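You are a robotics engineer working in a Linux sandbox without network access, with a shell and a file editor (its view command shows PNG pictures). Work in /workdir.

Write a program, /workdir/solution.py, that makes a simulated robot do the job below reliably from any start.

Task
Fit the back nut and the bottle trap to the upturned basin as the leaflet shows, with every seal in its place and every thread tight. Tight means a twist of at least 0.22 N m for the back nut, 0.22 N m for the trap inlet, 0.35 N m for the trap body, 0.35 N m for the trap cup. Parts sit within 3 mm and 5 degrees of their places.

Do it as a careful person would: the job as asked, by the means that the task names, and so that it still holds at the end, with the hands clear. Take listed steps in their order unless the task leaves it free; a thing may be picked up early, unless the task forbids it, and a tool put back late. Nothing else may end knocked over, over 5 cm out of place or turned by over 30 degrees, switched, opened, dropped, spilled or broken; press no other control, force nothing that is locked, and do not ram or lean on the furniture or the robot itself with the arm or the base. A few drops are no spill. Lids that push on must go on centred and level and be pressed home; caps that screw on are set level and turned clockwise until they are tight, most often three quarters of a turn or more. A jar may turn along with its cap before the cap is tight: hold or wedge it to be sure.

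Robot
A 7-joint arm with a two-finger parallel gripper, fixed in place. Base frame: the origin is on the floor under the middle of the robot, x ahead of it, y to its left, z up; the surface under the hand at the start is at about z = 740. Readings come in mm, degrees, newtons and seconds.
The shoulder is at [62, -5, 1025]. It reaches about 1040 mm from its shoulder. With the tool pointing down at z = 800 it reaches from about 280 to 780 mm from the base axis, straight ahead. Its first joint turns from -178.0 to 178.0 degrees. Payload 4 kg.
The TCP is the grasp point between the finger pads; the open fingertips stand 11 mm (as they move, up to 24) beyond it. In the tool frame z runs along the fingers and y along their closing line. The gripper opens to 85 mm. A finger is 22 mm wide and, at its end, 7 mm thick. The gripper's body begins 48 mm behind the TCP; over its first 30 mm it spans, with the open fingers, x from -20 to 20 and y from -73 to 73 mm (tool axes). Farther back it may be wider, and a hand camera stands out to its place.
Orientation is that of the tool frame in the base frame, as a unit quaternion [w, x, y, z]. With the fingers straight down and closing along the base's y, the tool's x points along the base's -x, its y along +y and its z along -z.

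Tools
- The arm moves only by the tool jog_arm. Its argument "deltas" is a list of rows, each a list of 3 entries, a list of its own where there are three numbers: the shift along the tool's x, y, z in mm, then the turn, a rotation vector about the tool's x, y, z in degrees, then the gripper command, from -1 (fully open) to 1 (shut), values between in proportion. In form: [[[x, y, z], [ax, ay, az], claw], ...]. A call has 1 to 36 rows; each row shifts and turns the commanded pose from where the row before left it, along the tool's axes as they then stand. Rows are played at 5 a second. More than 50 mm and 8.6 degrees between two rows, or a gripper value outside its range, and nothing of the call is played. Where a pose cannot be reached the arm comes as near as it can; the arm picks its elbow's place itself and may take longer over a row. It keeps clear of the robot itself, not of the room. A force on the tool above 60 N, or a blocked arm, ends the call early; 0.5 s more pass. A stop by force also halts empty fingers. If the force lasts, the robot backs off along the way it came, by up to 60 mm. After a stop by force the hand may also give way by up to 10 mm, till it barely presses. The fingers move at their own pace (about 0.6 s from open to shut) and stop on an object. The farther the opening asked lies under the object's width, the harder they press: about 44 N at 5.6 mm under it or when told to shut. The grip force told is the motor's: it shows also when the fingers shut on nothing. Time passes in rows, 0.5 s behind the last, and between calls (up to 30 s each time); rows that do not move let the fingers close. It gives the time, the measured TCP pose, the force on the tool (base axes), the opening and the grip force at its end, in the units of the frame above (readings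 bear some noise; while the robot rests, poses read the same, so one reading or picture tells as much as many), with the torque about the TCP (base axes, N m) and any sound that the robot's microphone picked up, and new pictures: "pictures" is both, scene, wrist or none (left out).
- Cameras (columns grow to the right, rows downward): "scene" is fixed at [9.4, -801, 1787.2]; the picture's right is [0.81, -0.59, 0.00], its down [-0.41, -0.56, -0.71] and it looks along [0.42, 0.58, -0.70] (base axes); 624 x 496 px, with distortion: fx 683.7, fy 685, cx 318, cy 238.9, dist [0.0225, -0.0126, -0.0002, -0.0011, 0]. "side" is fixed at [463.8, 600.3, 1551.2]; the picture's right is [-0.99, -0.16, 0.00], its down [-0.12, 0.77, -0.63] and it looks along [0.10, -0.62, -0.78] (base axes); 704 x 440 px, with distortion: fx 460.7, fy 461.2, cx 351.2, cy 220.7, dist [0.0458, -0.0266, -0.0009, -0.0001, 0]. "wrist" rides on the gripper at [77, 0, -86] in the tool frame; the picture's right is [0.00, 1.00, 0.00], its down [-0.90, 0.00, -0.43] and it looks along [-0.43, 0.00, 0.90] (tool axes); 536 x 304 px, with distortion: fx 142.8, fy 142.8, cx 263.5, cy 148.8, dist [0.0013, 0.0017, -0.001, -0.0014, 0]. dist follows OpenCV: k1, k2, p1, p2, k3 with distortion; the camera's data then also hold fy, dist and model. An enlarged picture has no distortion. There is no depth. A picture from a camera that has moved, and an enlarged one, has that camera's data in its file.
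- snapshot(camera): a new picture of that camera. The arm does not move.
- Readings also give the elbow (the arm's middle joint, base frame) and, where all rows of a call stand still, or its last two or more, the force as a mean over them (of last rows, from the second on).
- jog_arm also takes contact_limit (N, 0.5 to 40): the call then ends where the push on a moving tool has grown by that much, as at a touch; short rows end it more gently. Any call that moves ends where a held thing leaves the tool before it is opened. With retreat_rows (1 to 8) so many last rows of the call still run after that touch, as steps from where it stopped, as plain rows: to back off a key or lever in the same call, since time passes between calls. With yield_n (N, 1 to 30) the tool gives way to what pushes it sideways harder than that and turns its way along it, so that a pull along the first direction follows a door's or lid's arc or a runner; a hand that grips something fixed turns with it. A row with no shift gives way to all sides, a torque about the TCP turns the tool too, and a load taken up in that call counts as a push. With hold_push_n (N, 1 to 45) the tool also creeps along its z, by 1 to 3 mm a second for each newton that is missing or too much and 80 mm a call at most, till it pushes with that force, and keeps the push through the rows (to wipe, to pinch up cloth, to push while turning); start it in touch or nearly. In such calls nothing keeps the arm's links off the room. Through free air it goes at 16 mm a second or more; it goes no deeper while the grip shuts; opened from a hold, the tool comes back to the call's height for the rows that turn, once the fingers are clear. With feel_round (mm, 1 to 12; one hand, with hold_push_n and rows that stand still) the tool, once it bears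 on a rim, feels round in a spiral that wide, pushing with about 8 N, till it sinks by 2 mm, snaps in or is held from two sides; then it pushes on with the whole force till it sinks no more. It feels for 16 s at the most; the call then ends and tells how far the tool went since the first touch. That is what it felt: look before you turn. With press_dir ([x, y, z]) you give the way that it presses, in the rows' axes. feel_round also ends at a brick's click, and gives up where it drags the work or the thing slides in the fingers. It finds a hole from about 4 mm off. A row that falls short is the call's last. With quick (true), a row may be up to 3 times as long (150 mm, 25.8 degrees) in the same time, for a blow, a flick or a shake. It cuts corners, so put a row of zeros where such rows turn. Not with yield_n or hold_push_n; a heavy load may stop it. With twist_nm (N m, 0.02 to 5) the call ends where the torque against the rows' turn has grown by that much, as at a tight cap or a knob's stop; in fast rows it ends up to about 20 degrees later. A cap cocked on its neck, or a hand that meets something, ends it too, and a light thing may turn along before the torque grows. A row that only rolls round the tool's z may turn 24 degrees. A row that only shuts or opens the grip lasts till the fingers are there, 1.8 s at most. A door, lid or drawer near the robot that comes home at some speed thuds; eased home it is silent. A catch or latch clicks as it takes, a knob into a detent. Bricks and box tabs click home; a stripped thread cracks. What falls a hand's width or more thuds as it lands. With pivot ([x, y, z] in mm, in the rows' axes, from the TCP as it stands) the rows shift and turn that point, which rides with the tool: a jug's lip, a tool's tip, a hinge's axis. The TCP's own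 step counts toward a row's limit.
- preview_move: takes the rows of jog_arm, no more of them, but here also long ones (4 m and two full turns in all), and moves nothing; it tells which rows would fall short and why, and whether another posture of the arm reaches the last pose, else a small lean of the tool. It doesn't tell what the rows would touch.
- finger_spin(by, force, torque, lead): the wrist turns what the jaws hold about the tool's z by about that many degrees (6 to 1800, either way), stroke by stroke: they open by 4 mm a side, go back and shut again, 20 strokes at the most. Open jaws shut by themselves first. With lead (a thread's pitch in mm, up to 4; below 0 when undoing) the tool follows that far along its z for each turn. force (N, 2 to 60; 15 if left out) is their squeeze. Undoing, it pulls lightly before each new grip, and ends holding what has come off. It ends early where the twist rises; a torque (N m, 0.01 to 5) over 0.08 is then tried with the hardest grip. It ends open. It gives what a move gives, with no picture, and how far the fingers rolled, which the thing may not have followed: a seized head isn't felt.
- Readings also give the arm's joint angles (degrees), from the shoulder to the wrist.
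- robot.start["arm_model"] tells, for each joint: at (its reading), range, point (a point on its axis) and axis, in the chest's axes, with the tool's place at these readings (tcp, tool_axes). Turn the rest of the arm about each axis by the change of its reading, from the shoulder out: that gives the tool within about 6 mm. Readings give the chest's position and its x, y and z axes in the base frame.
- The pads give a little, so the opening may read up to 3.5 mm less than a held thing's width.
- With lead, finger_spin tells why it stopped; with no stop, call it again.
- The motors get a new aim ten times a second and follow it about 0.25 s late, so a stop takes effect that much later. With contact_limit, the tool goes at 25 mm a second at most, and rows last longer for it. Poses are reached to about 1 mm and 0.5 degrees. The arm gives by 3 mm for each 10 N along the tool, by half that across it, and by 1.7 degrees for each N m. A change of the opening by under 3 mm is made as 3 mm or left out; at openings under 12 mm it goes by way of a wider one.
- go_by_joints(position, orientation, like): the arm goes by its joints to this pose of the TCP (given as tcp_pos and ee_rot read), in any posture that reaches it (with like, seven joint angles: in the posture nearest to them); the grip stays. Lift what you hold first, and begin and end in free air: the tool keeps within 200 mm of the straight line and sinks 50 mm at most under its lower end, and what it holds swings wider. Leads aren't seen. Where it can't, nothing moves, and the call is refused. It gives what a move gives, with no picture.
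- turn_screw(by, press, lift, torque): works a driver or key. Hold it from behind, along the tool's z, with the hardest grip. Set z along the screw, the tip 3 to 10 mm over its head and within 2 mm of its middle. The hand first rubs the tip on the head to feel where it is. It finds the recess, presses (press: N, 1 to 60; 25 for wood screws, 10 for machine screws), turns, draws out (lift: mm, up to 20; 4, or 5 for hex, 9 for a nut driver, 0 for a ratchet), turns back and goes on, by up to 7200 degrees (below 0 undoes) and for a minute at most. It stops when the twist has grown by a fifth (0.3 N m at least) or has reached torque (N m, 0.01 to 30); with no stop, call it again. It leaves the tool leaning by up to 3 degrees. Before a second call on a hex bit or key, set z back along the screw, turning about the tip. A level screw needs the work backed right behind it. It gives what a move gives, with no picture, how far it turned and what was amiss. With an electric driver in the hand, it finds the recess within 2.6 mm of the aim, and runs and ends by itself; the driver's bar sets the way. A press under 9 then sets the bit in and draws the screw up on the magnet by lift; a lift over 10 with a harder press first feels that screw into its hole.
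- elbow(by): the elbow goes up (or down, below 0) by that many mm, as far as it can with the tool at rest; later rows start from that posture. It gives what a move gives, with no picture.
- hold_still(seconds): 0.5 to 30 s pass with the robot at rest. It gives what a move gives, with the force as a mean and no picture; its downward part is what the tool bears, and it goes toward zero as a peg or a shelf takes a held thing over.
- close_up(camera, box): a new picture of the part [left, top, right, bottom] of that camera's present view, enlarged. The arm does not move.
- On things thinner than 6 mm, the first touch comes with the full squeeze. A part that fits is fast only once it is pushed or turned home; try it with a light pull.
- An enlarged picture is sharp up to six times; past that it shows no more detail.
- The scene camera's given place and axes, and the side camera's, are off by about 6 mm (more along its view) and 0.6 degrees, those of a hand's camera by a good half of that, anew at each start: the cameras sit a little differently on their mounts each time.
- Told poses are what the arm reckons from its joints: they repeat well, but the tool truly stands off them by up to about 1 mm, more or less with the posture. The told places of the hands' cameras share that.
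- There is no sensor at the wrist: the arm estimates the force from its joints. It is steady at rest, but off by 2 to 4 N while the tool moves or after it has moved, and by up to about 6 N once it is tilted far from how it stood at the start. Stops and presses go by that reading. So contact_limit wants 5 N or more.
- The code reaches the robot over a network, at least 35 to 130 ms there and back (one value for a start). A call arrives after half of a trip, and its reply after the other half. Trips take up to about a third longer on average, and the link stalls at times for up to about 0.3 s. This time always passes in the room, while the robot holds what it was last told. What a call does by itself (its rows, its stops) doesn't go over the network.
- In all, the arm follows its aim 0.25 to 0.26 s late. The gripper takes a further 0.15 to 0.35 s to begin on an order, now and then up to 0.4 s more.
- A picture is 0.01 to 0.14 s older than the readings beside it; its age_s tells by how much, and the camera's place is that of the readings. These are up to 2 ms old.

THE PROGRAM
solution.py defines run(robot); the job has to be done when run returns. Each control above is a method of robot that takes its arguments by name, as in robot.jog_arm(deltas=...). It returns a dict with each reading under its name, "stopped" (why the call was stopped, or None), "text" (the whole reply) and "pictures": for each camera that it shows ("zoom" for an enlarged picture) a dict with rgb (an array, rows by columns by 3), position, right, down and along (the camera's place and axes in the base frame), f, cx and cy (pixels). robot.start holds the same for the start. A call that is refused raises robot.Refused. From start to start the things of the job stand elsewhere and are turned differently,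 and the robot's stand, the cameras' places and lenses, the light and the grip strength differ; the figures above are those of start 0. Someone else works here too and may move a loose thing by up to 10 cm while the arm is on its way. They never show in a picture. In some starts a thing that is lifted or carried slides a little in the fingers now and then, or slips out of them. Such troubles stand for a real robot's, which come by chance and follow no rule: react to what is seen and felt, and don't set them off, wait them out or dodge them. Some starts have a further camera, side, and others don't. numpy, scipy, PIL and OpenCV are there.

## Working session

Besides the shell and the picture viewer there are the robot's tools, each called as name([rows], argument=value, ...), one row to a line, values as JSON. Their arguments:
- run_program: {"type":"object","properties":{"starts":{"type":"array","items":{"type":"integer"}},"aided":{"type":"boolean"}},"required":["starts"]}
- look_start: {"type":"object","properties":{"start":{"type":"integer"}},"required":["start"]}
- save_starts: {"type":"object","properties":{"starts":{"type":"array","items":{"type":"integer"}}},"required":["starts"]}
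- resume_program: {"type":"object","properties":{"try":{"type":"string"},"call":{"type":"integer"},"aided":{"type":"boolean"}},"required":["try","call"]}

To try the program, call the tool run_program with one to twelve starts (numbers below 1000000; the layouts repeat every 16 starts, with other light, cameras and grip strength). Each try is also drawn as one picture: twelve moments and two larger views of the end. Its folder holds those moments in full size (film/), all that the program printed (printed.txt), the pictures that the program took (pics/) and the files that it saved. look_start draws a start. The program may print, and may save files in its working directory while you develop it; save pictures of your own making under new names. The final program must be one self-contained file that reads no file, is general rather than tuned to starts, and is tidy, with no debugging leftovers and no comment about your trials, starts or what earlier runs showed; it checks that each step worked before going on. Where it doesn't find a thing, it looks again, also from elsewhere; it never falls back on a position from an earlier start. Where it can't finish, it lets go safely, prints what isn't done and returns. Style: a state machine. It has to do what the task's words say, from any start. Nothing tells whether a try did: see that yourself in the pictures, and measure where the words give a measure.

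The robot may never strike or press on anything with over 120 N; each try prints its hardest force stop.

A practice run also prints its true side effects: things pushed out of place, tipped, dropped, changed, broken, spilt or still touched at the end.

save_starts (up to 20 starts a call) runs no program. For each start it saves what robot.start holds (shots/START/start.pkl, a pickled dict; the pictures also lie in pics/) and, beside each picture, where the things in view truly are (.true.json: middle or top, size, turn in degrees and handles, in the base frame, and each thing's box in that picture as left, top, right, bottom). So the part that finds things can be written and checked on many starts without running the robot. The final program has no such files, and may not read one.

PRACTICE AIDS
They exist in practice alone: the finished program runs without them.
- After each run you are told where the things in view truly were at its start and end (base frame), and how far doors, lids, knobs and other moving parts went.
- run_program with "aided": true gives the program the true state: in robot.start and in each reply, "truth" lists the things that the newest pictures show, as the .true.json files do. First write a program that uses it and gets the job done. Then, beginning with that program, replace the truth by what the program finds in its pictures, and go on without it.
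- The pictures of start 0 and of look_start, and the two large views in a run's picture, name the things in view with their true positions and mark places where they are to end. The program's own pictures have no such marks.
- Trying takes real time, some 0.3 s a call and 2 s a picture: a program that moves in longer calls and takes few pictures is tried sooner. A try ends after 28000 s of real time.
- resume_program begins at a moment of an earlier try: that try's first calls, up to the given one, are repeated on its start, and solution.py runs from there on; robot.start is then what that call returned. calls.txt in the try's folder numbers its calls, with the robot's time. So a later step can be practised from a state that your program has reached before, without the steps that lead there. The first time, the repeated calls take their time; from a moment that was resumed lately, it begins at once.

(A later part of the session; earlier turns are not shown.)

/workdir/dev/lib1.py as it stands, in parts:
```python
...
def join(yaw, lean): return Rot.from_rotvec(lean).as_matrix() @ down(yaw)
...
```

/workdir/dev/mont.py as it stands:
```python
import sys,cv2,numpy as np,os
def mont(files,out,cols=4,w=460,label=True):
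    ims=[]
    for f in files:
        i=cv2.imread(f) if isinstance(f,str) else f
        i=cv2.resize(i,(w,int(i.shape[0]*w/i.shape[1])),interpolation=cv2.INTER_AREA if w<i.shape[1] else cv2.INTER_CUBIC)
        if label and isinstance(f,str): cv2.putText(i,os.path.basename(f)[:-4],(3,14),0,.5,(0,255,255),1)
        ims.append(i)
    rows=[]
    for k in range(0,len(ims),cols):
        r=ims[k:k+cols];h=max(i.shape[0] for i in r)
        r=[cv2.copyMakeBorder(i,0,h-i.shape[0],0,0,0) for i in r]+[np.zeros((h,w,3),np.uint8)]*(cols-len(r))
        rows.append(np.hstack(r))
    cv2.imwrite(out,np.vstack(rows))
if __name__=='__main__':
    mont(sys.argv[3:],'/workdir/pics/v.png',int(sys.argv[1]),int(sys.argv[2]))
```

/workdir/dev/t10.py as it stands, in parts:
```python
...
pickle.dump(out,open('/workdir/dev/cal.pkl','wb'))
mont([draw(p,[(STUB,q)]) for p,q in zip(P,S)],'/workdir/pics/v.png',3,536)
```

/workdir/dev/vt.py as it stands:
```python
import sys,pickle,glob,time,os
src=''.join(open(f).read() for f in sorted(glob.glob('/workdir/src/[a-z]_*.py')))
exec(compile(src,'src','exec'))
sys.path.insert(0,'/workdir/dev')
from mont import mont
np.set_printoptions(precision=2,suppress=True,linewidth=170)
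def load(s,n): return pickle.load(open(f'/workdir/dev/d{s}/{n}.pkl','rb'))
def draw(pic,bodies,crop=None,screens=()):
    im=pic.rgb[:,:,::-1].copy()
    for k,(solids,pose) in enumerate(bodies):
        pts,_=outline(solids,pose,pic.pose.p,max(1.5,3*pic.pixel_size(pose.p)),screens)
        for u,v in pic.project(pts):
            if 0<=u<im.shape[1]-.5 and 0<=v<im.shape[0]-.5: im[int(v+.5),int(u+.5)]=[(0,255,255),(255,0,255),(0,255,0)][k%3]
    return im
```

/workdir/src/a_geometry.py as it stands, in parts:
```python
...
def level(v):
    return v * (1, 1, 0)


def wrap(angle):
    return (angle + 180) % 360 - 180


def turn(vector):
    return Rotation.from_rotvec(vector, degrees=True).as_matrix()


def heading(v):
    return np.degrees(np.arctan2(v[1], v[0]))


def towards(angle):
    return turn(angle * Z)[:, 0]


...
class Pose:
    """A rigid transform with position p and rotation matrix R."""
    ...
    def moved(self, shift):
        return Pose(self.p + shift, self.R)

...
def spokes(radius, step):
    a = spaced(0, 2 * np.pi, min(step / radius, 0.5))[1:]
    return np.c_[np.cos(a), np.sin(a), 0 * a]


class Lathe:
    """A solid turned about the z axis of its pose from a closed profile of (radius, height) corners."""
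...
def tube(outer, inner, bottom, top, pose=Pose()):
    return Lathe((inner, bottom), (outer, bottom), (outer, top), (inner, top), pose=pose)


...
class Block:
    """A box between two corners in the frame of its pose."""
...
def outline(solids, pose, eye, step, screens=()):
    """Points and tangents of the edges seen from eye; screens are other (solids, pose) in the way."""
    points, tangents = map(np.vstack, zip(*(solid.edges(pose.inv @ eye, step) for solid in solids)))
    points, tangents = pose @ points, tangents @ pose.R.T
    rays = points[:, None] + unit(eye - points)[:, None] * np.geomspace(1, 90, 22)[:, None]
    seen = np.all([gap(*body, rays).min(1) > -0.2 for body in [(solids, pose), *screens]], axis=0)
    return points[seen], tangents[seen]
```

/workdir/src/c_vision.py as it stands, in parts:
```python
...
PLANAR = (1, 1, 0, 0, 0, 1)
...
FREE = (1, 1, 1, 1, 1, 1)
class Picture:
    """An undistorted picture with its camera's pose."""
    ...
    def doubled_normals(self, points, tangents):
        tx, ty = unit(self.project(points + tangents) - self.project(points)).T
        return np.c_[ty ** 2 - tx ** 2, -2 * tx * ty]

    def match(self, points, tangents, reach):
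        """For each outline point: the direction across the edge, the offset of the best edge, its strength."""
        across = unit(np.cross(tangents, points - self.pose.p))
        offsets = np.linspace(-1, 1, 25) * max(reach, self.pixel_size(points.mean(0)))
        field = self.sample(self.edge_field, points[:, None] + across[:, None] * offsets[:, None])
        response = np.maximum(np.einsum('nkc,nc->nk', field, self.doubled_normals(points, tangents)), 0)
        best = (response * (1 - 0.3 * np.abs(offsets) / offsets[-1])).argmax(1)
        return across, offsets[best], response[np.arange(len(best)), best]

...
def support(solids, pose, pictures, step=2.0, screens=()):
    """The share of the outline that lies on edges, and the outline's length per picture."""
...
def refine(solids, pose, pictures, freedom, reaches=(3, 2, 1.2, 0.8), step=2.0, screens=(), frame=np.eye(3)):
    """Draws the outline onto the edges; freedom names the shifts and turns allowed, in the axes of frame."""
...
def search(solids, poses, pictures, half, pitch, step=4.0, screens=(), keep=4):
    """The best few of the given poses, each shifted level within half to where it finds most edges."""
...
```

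```bash
cd /workdir; cat > src/b_things.py <<'E'


# ---------------------------------------------------------------- the things of the job

@dataclass(frozen=True)
class Paint:
    """A colour relative to the basin's white: shares of red, green and blue, and a range of brightness."""
    shares: tuple = (0.335, 0.335, 0.33)
    spread: float = 0.045
    darkest: float = 0.15
    brightest: float = 9.0

    def likeness(self, rgb):
        distance = np.linalg.norm(rgb / (rgb.sum(-1, keepdims=True) + 1e-3) - self.shares, axis=-1)
        bright = rgb.max(-1)
        return np.exp(-0.5 * (distance / self.spread) ** 2) * (bright > self.darkest) * (bright < self.brightest)


CHROME = Paint(darkest=0.05)
BRASS = Paint((0.49, 0.375, 0.135), 0.055)
WOOD = Paint((0.42, 0.34, 0.24), 0.04)


@dataclass(frozen=True, eq=False)
class Part:
    """A part in its own frame: the origin is the middle of its foot as it is fitted, and z points up."""
    name: str
    solids: tuple
    paint: Paint
    seat: float                 # height of its foot over the table once it is fitted
    grip_width: float           # its width where the fingers take it from above
    grip_level: float           # height of the fingertips over its foot in that grasp
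    two_way: bool = False       # either face may be up
    torque: float = 0           # N m with which it is screwed tight; 0 for a loose fit
    run_in: float = 0           # how far its thread draws it down
    soft: bool = False
    thin: bool = False          # too limp to be held from outside, so its wall is pinched

    @cached_property
    def corners(self):
        return self.solids[0].corners

    @cached_property
    def height(self):
        return self.corners.imag.max()

    @cached_property
    def radius(self):
        return self.corners.real.max()

    @cached_property
    def bore(self):
        return self.corners.real.min()

    @cached_property
    def middle(self):
        return self.height / 2 * Z

    @cached_property
    def skin(self):
        return skin(self.solids, 5)

    @cached_property
    def flat(self):
        return self.height < self.radius

    @cached_property
    def wall(self):
        """Points inside its wall, which show its colour from any side."""
        radius = (self.radius + self.bore) / 2
        return radius * spokes(radius, 3) + self.middle


OUTLET_LEVEL, OUTLET_REACH = 37.0, 50.0

BLACK = Part('black washer', (tube(28, 21, 0, 8),), Paint(darkest=0.1, brightest=0.36), 70, 55, 0.5, two_way=True)
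WHITE = Part('white washer', (tube(28, 21, 0, 4),), Paint(darkest=0.72), 78, 55, 0, two_way=True)
NUT = Part('back nut', (Lathe((20.6, 0), (28.2, 0), (28.2, 2.5), (26.6, 3), (26.6, 15), (20.6, 15)),),
           BRASS, 82, 54, 4, torque=0.4, run_in=7)
BLUE = Part('blue seal', (Lathe((12.4, 0), (15, 0), (16.5, 7), (19.4, 7), (19.4, 11), (12.4, 11)),),
            Paint((0.17, 0.29, 0.54), 0.08), 108, 38, 3, soft=True)
INLET = Part('trap inlet', (Lathe((21, 0), (26.8, 0), (26.8, 19), (16, 20), (16, 47), (12.8, 47), (12.8, 14), (21, 14)),),
             CHROME, 103, 54, 5, torque=0.4, run_in=7)
RED = Part('red seal', (tube(22, 16.6, 0, 5),), Paint((0.58, 0.23, 0.19), 0.07), 123, 43, 0, two_way=True, thin=True)
BODY = Part('trap body', (Lathe((16.5, 0), (27.4, 0), (27.4, 55), (24, 55), (24, 70), (21.2, 70), (21.2, 29), (16.5, 29)),
                          tube(15, 13, 24, OUTLET_REACH, Pose(OUTLET_LEVEL * Z, turn(90 * Y)))),
            CHROME, 128, 47.5, 56.5, torque=0.5, run_in=5)
DIP = Part('dip tube', (tube(16, 13.4, 0, 60),), Paint(darkest=0.55), 157, 31.5, 42, two_way=True)
GREEN = Part('green seal', (tube(29, 25, 0, 4),), Paint((0.24, 0.46, 0.3), 0.055), 183, 57, 0, two_way=True, thin=True)
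CUP = Part('trap cup', (Lathe((25, 0), (29.1, 0), (29.1, 37), (24.5, 45.5), (0, 48), (0, 44), (25, 40)),),
           CHROME, 187, 58, 20, torque=0.5, run_in=5)
LEAFLET_ORDER = (BLACK, WHITE, NUT, BLUE, INLET, RED, BODY, DIP, GREEN, CUP)
E
cat > dev/t13.py <<'E'
exec(open('/workdir/dev/vt.py').read())
CAL=pickle.load(open('/workdir/dev/cal.pkl','rb'))
N={'black':(BLACK,'thick black washer'),'white':(WHITE,'white washer'),'red':(RED,'red seal'),'green':(GREEN,'green seal'),'nut':(NUT,'back nut'),'blue':(BLUE,'blue seal'),'tube':(DIP,'dip tube'),'cup':(CUP,'trap cup'),'inlet':(INLET,'trap inlet'),'body':(BODY,'trap body')}
def rest(part,R,place):
    pose=Pose(-R@part.middle,R); return pose.moved(level(place)+Z*(740-(pose@part.skin)[:,2].min()))
def hyp(part,place,kind):
    if kind=='up': Rs=[np.eye(3)]
    if kind=='inv': Rs=[turn(180*X)]
    if part is BODY and kind!='lie': Rs=[turn(a*Z)@Rs[0] for a in range(0,360,20)]
    if kind=='lie': Rs=[turn(a*Z)@turn(90*Y)@turn(r*Z) for a in range(0,180 if part.two_way else 360,10) for r in((90,-90) if part is BODY else (0,))]
    return [rest(part,R,place) for R in Rs]
rng=np.random.default_rng(0)
for s in map(int,sys.argv[1:]):
    C=Pose(*CAL[s][1:])
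    for n in ('tube','cup','inlet','body'):
        D=[load(s,n+str(k)) for k in range(3)]; P=[Picture(d,C) for d in D]; t=D[0]['truth'][N[n][1]]; c=np.array(t['centre'])+rng.uniform(-8,8,3); o=[]; t0=time.time()
        for part in (DIP,CUP,INLET,BODY):
            for kind in ('up','inv','lie'):
                if part.two_way and kind=='inv': continue
                q=[refine(part.solids,q,P,PLANAR,(2.5,1.5,1),3) for q in search(part.solids,hyp(part,c,kind),P,24,2.4,keep=2)]
                r=[(*support(part.solids,x,P),x) for x in q]; sup,L,x=max(r,key=lambda v:v[0]); o.append((sup,L,part.name[-4:]+'/'+kind))
        o.sort(reverse=True); print(s,n,' '.join('%s %.2f/%d'%(k,a,b) for a,b,k in o[:5]),'%.1fs'%(time.time()-t0))
E
(python3 dev/t13.py 0 2 6 > /tmp/a.txt & python3 dev/t13.py 10 11 12 >/tmp/b.txt; wait; cat /tmp/a.txt /tmp/b.txt)
```

```text
0 tube tube/up 0.66/349 tube/lie 0.17/356 nlet/up 0.17/534  cup/lie 0.16/550 nlet/lie 0.14/540 4.2s
0 cup  cup/up 0.25/507  cup/inv 0.17/554 nlet/inv 0.16/607 nlet/lie 0.13/530 nlet/up 0.12/534 4.2s
0 inlet nlet/up 0.41/598 tube/up 0.16/388 body/inv 0.14/650 nlet/inv 0.13/616 nlet/lie 0.11/568 4.4s
0 body body/lie 0.20/702 tube/lie 0.17/347 nlet/lie 0.16/525  cup/lie 0.13/500 body/inv 0.12/696 4.1s
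2 tube tube/up 0.62/350 nlet/up 0.15/535  cup/lie 0.14/494 tube/lie 0.14/331  cup/up 0.11/507 4.2s
2 cup  cup/up 0.23/507  cup/inv 0.15/554 nlet/inv 0.13/607 tube/lie 0.12/357 nlet/up 0.12/534 5.2s
2 inlet nlet/up 0.43/538 tube/up 0.17/347 body/inv 0.14/632 nlet/inv 0.12/602 nlet/lie 0.12/578 5.4s
2 body body/lie 0.22/780 nlet/lie 0.20/545 tube/lie 0.17/352  cup/lie 0.14/436 body/inv 0.11/620 5.3s
6 tube tube/up 0.65/348 tube/lie 0.17/359 nlet/up 0.15/534  cup/lie 0.15/494 nlet/lie 0.14/540 5.4s
6 cup  cup/up 0.28/466  cup/inv 0.17/604  cup/lie 0.16/602 tube/lie 0.16/386 nlet/inv 0.13/615 5.5s
6 inlet nlet/up 0.37/600 tube/up 0.17/386 nlet/inv 0.12/617 body/inv 0.12/666 tube/lie 0.11/365 5.5s
6 body body/lie 0.24/776 nlet/lie 0.20/530 tube/lie 0.17/344  cup/lie 0.13/425 body/inv 0.11/609 5.4s
10 tube tube/up 0.60/389 tube/lie 0.18/361 nlet/up 0.15/593 nlet/lie 0.13/543  cup/lie 0.12/576 5.1s
10 cup  cup/up 0.20/508 nlet/inv 0.15/608  cup/inv 0.15/554 body/up 0.12/898 nlet/lie 0.11/529 4.8s
10 inlet nlet/up 0.36/536 tube/up 0.14/350 nlet/inv 0.13/605 body/up 0.12/901 tube/lie 0.11/356 4.9s
10 body body/lie 0.26/887  cup/lie 0.17/460 nlet/lie 0.15/574 tube/lie 0.14/389 body/inv 0.10/650 5.0s
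11 tube tube/up 0.66/346 tube/lie 0.17/356 nlet/up 0.15/533  cup/lie 0.15/500 nlet/lie 0.14/536 5.4s
11 cup  cup/up 0.25/505  cup/inv 0.18/552 nlet/inv 0.15/612 nlet/lie 0.12/496  cup/lie 0.12/439 5.4s
11 inlet nlet/up 0.39/534 tube/up 0.16/348 nlet/inv 0.13/604 body/inv 0.13/542  cup/up 0.12/506 5.5s
11 body body/lie 0.26/904 nlet/lie 0.24/572 tube/lie 0.21/387 body/inv 0.18/766 tube/up 0.14/348 5.4s
12 tube tube/up 0.66/379 tube/lie 0.26/383 nlet/lie 0.22/574  cup/lie 0.19/612 nlet/up 0.16/592 5.5s
12 cup  cup/up 0.28/506  cup/inv 0.17/553 nlet/inv 0.16/609 body/up 0.12/938 body/inv 0.12/638 5.4s
12 inlet nlet/up 0.45/533 tube/up 0.19/347 nlet/inv 0.15/607 nlet/lie 0.14/538  cup/up 0.13/506 5.3s
12 body body/lie 0.29/870 nlet/lie 0.20/556 tube/lie 0.20/355  cup/lie 0.16/441 body/inv 0.11/738 5.5s
```

```bash
cd /workdir; python3 - <<'E'
s=open('src/c_vision.py').read()
s=s.replace("""        response = np.maximum(np.einsum('nkc,nc->nk', field, self.doubled_normals(points, tangents)), 0)
""","""        response = np.einsum('nkc,nc->nk', field, self.doubled_normals(points, tangents))
        response = np.maximum(cv2.blur(response, (1, 5)), 0)
""")
open('src/c_vision.py','w').write(s)
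E
cat > dev/t14.py <<'E'
src=open('/workdir/dev/t13.py').read(); exec(src[:src.index('rng=')])
ims=[];acc={}
for s in range(16):
    D=[load(s,'body'+str(k)) for k in range(3)]; t=D[0]['truth']['trap body']; P=[Picture(d,Pose(*CAL[s][1:])) for d in D]; c=np.array(t['centre'])
    o=towards(t['yaw']); a=towards(t['yaw']-90); pose=Pose(c-11.5*o-35*a,np.c_[o,np.cross(a,o),a])
    q=refine(BODY.solids,pose,P,PLANAR,(2,1.5,1,.8)); f=refine(BODY.solids,q,P,FREE,(1.5,1,.8))
    print(s,(q@BODY.middle-pose@BODY.middle)[:2],'%.1f'%wrap(heading(q.axis)-heading(a)),'free',f@BODY.middle-pose@BODY.middle,'roll %.1f tilt %.1f'%(np.degrees(f.R[2,0]),f.tilt),'%.2f %.2f'%(support(BODY.solids,q,P)[0],support(BODY.solids,f,P)[0]))
    if s in (0,2,10): ims+=[draw(p,[(BODY.solids,q)]) for p in P]
    for key,vals in dict(r=np.arange(13.5,17,.5),lev=np.arange(34,40,.5),reach=np.arange(47,53,.5),R=np.arange(26.4,28.5,.3),bot=np.arange(-1.5,3,.5)).items():
        for v in vals:
            k=dict(r=15,lev=37,reach=50,R=27.4,bot=0); k[key]=v
            so=(Lathe((16.5,k['bot']),(k['R'],k['bot']),(k['R'],55),(24,55),(24,70),(21.2,70),(21.2,29),(16.5,29)),tube(k['r'],k['r']-2,24,k['reach'],Pose(k['lev']*Z,turn(90*Y))))
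            acc.setdefault(key,{}).setdefault(round(v,1),[]).append(support(so,q,P)[0])
for k,v in acc.items(): print(k,' '.join('%g:%.3f'%(a,np.mean(b)) for a,b in v.items()))
mont(ims,'/workdir/pics/v.png',3,536)
E
python3 dev/t14.py
```

```text
0 [-0.49 -1.68] -0.2 free [ 0.1  -1.51 -0.6 ] roll -0.0 tilt 88.3 0.17 0.18
1 [1.23 0.39] 0.6 free [1.22 0.3  0.22] roll 0.2 tilt 90.5 0.20 0.20
2 [-1.31  0.81] -0.0 free [-1.19  0.76  0.2 ] roll -1.1 tilt 90.4 0.18 0.18
3 [ 0.34 -0.64] 0.2 free [ 0.36 -0.63 -0.08] roll -0.0 tilt 89.8 0.20 0.19
4 [ 1.25 -0.24] 0.4 free [ 1.37 -0.4  -0.61] roll 0.5 tilt 90.2 0.15 0.15
5 [-0.4   0.89] 0.2 free [-0.43  0.87  0.33] roll 1.1 tilt 90.0 0.24 0.24
6 [-0.18  0.  ] -0.2 free [-0.05 -0.11  0.12] roll -0.9 tilt 90.6 0.20 0.20
7 [-0.34 -0.48] -1.4 free [ 0.39 -0.65 -1.3 ] roll -1.6 tilt 88.4 0.20 0.22
8 [-0.58 -0.38] -0.9 free [-0.13 -0.53 -0.34] roll -2.5 tilt 88.8 0.14 0.15
9 [0.38 0.83] 0.8 free [ 0.46  0.86 -0.63] roll 4.0 tilt 89.7 0.20 0.21
10 [-0.66 -0.43] 0.4 free [-0.91 -0.54  0.71] roll 3.2 tilt 90.1 0.22 0.23
11 [ 0.12 -1.94] -0.1 free [ 0.79 -2.11 -1.45] roll -0.4 tilt 90.0 0.21 0.22
12 [0.85 0.54] -0.2 free [ 0.88  0.48 -0.14] roll 0.7 tilt 90.2 0.24 0.24
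13 [ 0.02 -0.18] 0.3 free [ 0.07  0.1  -0.6 ] roll 0.3 tilt 89.2 0.19 0.19
14 [0.56 0.04] 0.7 free [ 0.77  0.01 -0.07] roll -1.0 tilt 90.1 0.22 0.23
15 [ 0.49 -0.14] 0.9 free [ 0.52 -0.16  0.16] roll 3.1 tilt 90.0 0.21 0.21
r 13.5:0.205 14:0.202 14.5:0.199 15:0.197 15.5:0.197 16:0.196 16.5:0.194
lev 34:0.216 34.5:0.216 35:0.217 35.5:0.214 36:0.210 36.5:0.203 37:0.197 37.5:0.193 38:0.190 38.5:0.186 39:0.184 39.5:0.182
reach 47:0.163 47.5:0.164 48:0.166 48.5:0.171 49:0.182 49.5:0.193 50:0.197 50.5:0.192 51:0.180 51.5:0.169 52:0.164 52.5:0.162
R 26.4:0.182 26.7:0.187 27:0.192 27.3:0.197 27.6:0.197 27.9:0.196 28.2:0.192 28.5:0.184
bot -1.5:0.181 -1:0.187 -0.5:0.193 0:0.197 0.5:0.201 1:0.209 1.5:0.213 2:0.211 2.5:0.202
```

View /workdir/pics/v.png

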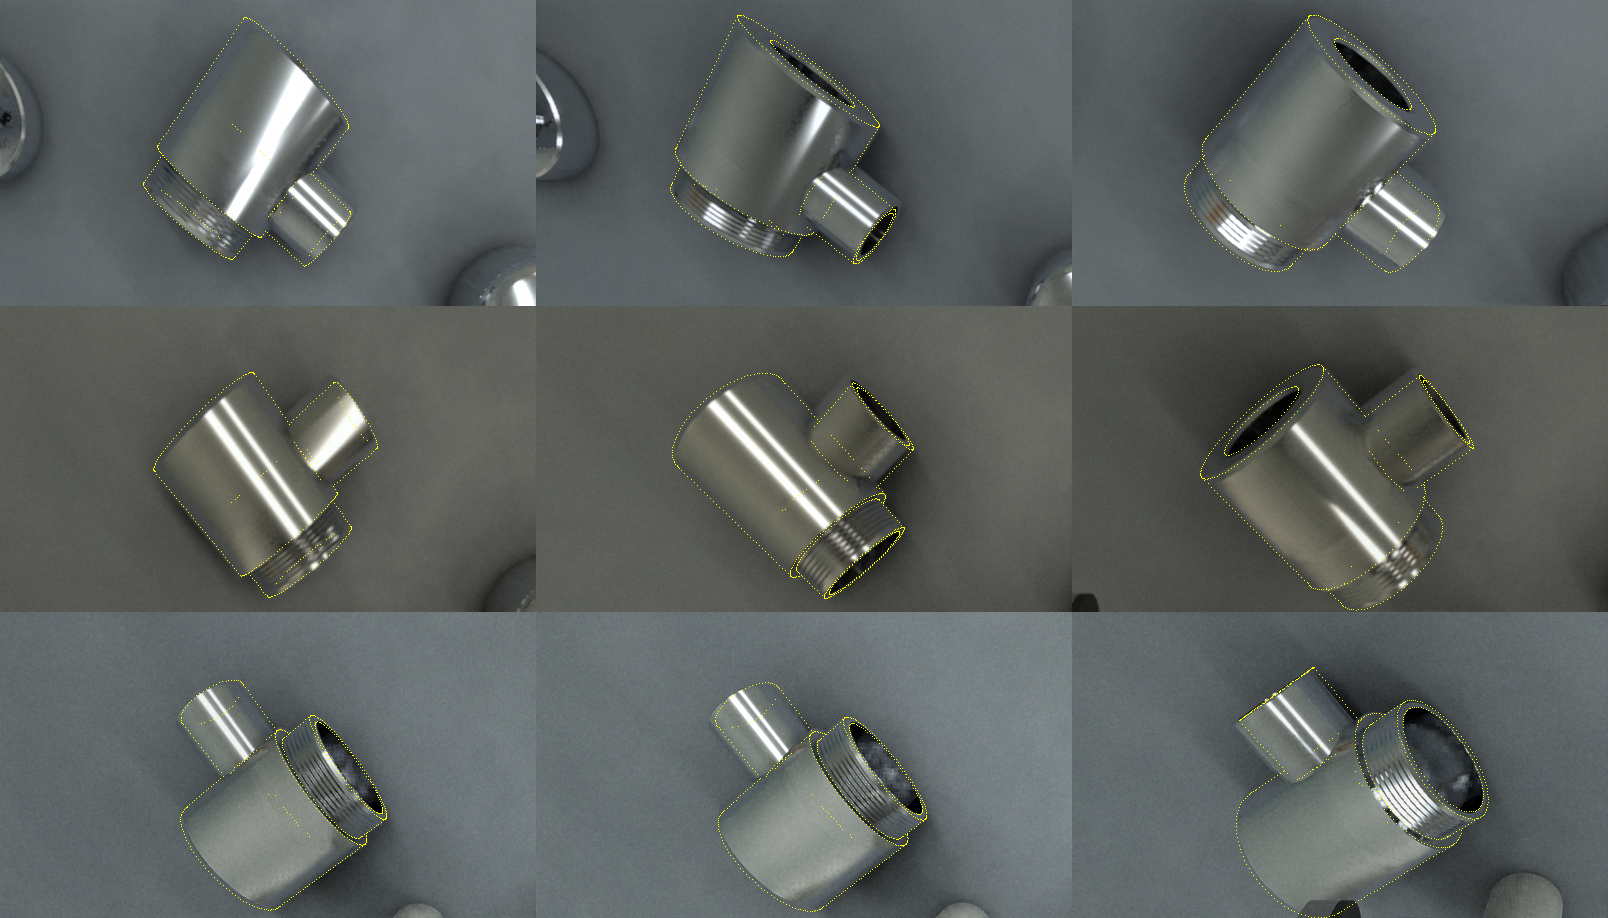

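```bash
cd /workdir; python3 - <<'E'
s=open('src/a_geometry.py').read()
s=s.replace("np.geomspace(1, 90, 22)[:, None]","np.r_[1:5, 5:75:2.5][:, None]"); open('src/a_geometry.py','w').write(s)
s=open('src/b_things.py').read()
s=s.replace("37.0, 50.0","35.0, 50.0").replace("Lathe((16.5, 0), (27.4, 0), (27.4, 55), (24, 55), (24, 70), (21.2, 70), (21.2, 29), (16.5, 29))","Lathe((16.5, 0), (27.5, 1), (27.5, 55), (24, 55), (24, 70), (21.2, 70), (21.2, 29))").replace("tube(15, 13, 24,","tube(14.5, 12, 24,")
open('src/b_things.py','w').write(s)
E
cat > dev/t15.py <<'E'
exec(open('/workdir/dev/vt.py').read())
CAL=pickle.load(open('/workdir/dev/cal.pkl','rb'))
BASIN=(Lathe((0,0),(130,0),(130,6),(122,8),(112,35),(88,58),(50,70),(0,70)),tube(20.5,16.2,70,114.7),*(Block((118,-15,0),(160,15,40),Pose(R=turn(a*Z))) for a in (45,135,225,315)))
LEAF=(Block((0,-210,-297),(2,210,0),Pose((38,0,265),turn(26.8*Y))),Block((-96,-210,0),(96,210,2)))
ims=[]
for s,L in ((1,(881,-119,-84)),(8,(907,-89,-92)),(12,(889,-211,-86))):
    C=Pose(*CAL[s][1:]); B=Pose(CAL[s][0]-114.7*Z); LP=Pose((L[0],L[1],740),turn((L[2]+90)*Z))
    for n in ('sur1','sur2','sur3'):
        p=Picture(load(s,n),C); ims.append(draw(p,[(BASIN,B),(LEAF,LP)]))
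mont(ims,'/workdir/pics/v.png',3,620)
E
python3 dev/t15.py
```

```text
(no output)
```

View /workdir/pics/v.png

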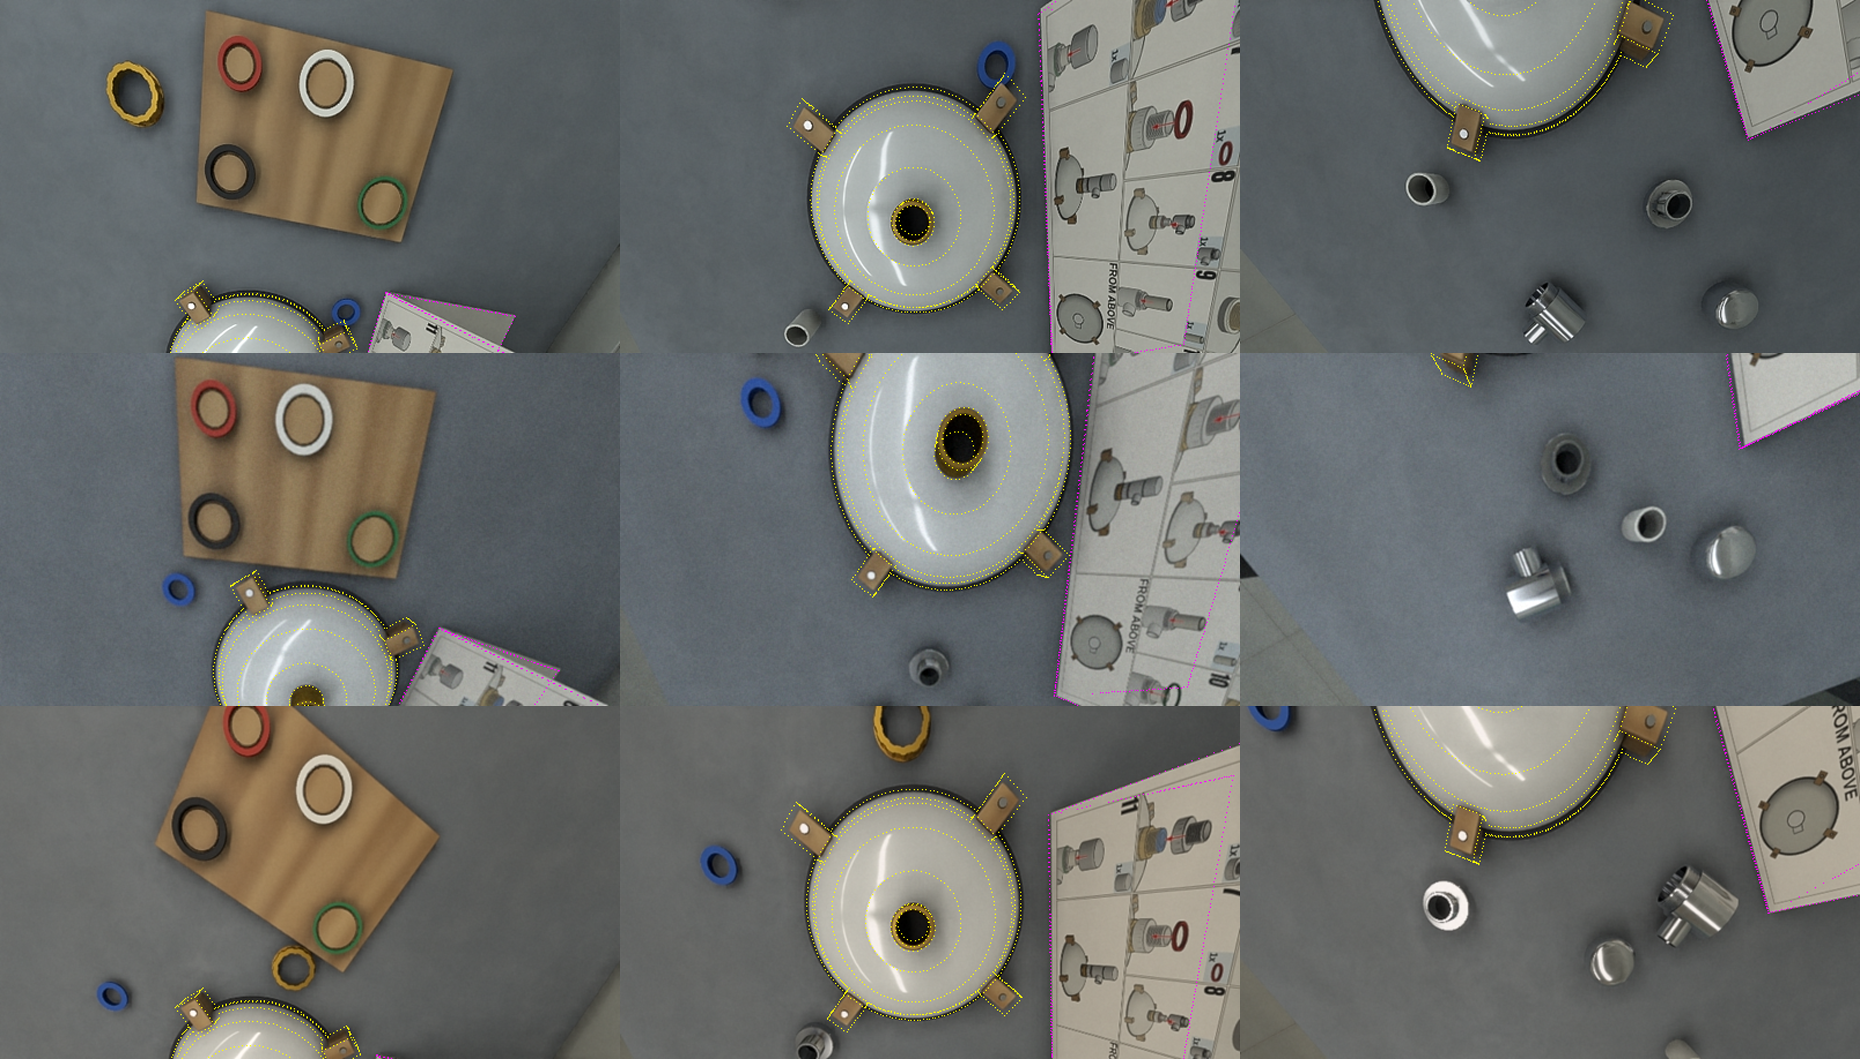

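```bash
cd /workdir; cat > dev/t16.py <<'E'
exec(open('/workdir/dev/vt.py').read())
CAL=pickle.load(open('/workdir/dev/cal.pkl','rb'))
DOME=Lathe((0,0),(126,0),(126,6),(120,8),(110,35),(88,58),(50,70),(0,70))
S={s:[Picture(load(s,n),Pose(*CAL[s][1:])) for n in ('sur1','sur2','sur3','basin')] for s in (1,4,8,12)}
def sc(k):
    so=tuple(Block((k['i'],-k['w'],0),(k['o'],k['w'],k['h']),Pose(R=turn(a*Z))) for a in (45,135,225,315))
    return np.mean([support(so,Pose(CAL[s][0]-114.7*Z),P,3,[((DOME,),Pose(CAL[s][0]-114.7*Z))])[0] for s,P in S.items()])
k=dict(i=118,w=13,o=154,h=36)
for it in range(2):
  for key,vals in dict(w=np.arange(10,16),h=np.arange(26,46,2),o=np.arange(146,162,2),i=np.arange(110,126,2)).items():
    r=[sc({**k,key:v}) for v in vals]; k[key]=vals[np.argmax(r)]
    if it: print(key,dict(zip(vals.tolist(),np.round(r,2).tolist())))
print({r:round(float(np.mean([support((tube(r,0,z,z+.01),),Pose(CAL[s][0]-114.7*Z),P,3)[0] for s,P in S.items()])),2) for r in range(118,132) for z in (4,)})
for s in (2,3,6,7,9,13):
    T=load(s,'inlet2')['truth']; T.update(pickle.load(open(f'dev/d{s}/sur0.pkl','rb'))['truth']); b=T['seal board']; B=Pose(b['centre'],turn((b['yaw']+90)*Z))
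    print(s,b['size'],[(B.inv@T[n]['centre'])[:2].round() for n in ('thick black washer','white washer','red seal','green seal')])
ims=[]
for s in (3,10,14):
    p=Picture(load(s,'leaf_scene')); B=Pose(CAL[s][0]-114.7*Z); st=(tube(20.5,16.2,70,114.7),)
    B=refine(st,search(st,[B],[p],30,1.5)[0],[p],PLANAR); ims.append(draw(p,[((DOME,*st),B)]))
mont(ims,'/workdir/pics/v.png',3,620)
E
python3 dev/t16.py
```

```text
w {10: 0.2, 11: 0.23, 12: 0.23, 13: 0.2, 14: 0.16, 15: 0.12}
h {26: 0.18, 28: 0.19, 30: 0.2, 32: 0.21, 34: 0.22, 36: 0.23, 38: 0.23, 40: 0.22, 42: 0.2, 44: 0.19}
o {146: 0.17, 148: 0.18, 150: 0.19, 152: 0.21, 154: 0.23, 156: 0.22, 158: 0.18, 160: 0.17}
i {110: 0.21, 112: 0.22, 114: 0.23, 116: 0.23, 118: 0.22, 120: 0.21, 122: 0.2, 124: 0.21}
{118: 0.01, 119: 0.02, 120: 0.02, 121: 0.04, 122: 0.08, 123: 0.15, 124: 0.24, 125: 0.35, 126: 0.44, 127: 0.52, 128: 0.57, 129: 0.55, 130: 0.48, 131: 0.4}
2 [180.0, 260.0, 23.0] [array([-91., -50.]), array([-0., 50.]), array([-91.,  50.]), array([ 90., -49.])]
3 [180.0, 260.0, 23.0] [array([-89., -51.]), array([ 0., 50.]), array([-90.,  50.]), array([ 91., -49.])]
6 [180.0, 260.0, 23.0] [array([-90., -50.]), array([ 0., 50.]), array([-90.,  49.]), array([ 91., -49.])]
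7 [180.0, 260.0, 23.0] [array([-90., -50.]), array([ 0., 50.]), array([-90.,  50.]), array([ 90., -50.])]
9 [180.0, 260.0, 23.0] [array([-90., -50.]), array([ 0., 50.]), array([-90.,  50.]), array([ 90., -50.])]
13 [180.0, 260.0, 23.0] [array([-90., -51.]), array([-1., 50.]), array([-90.,  49.]), array([ 91., -49.])]
```

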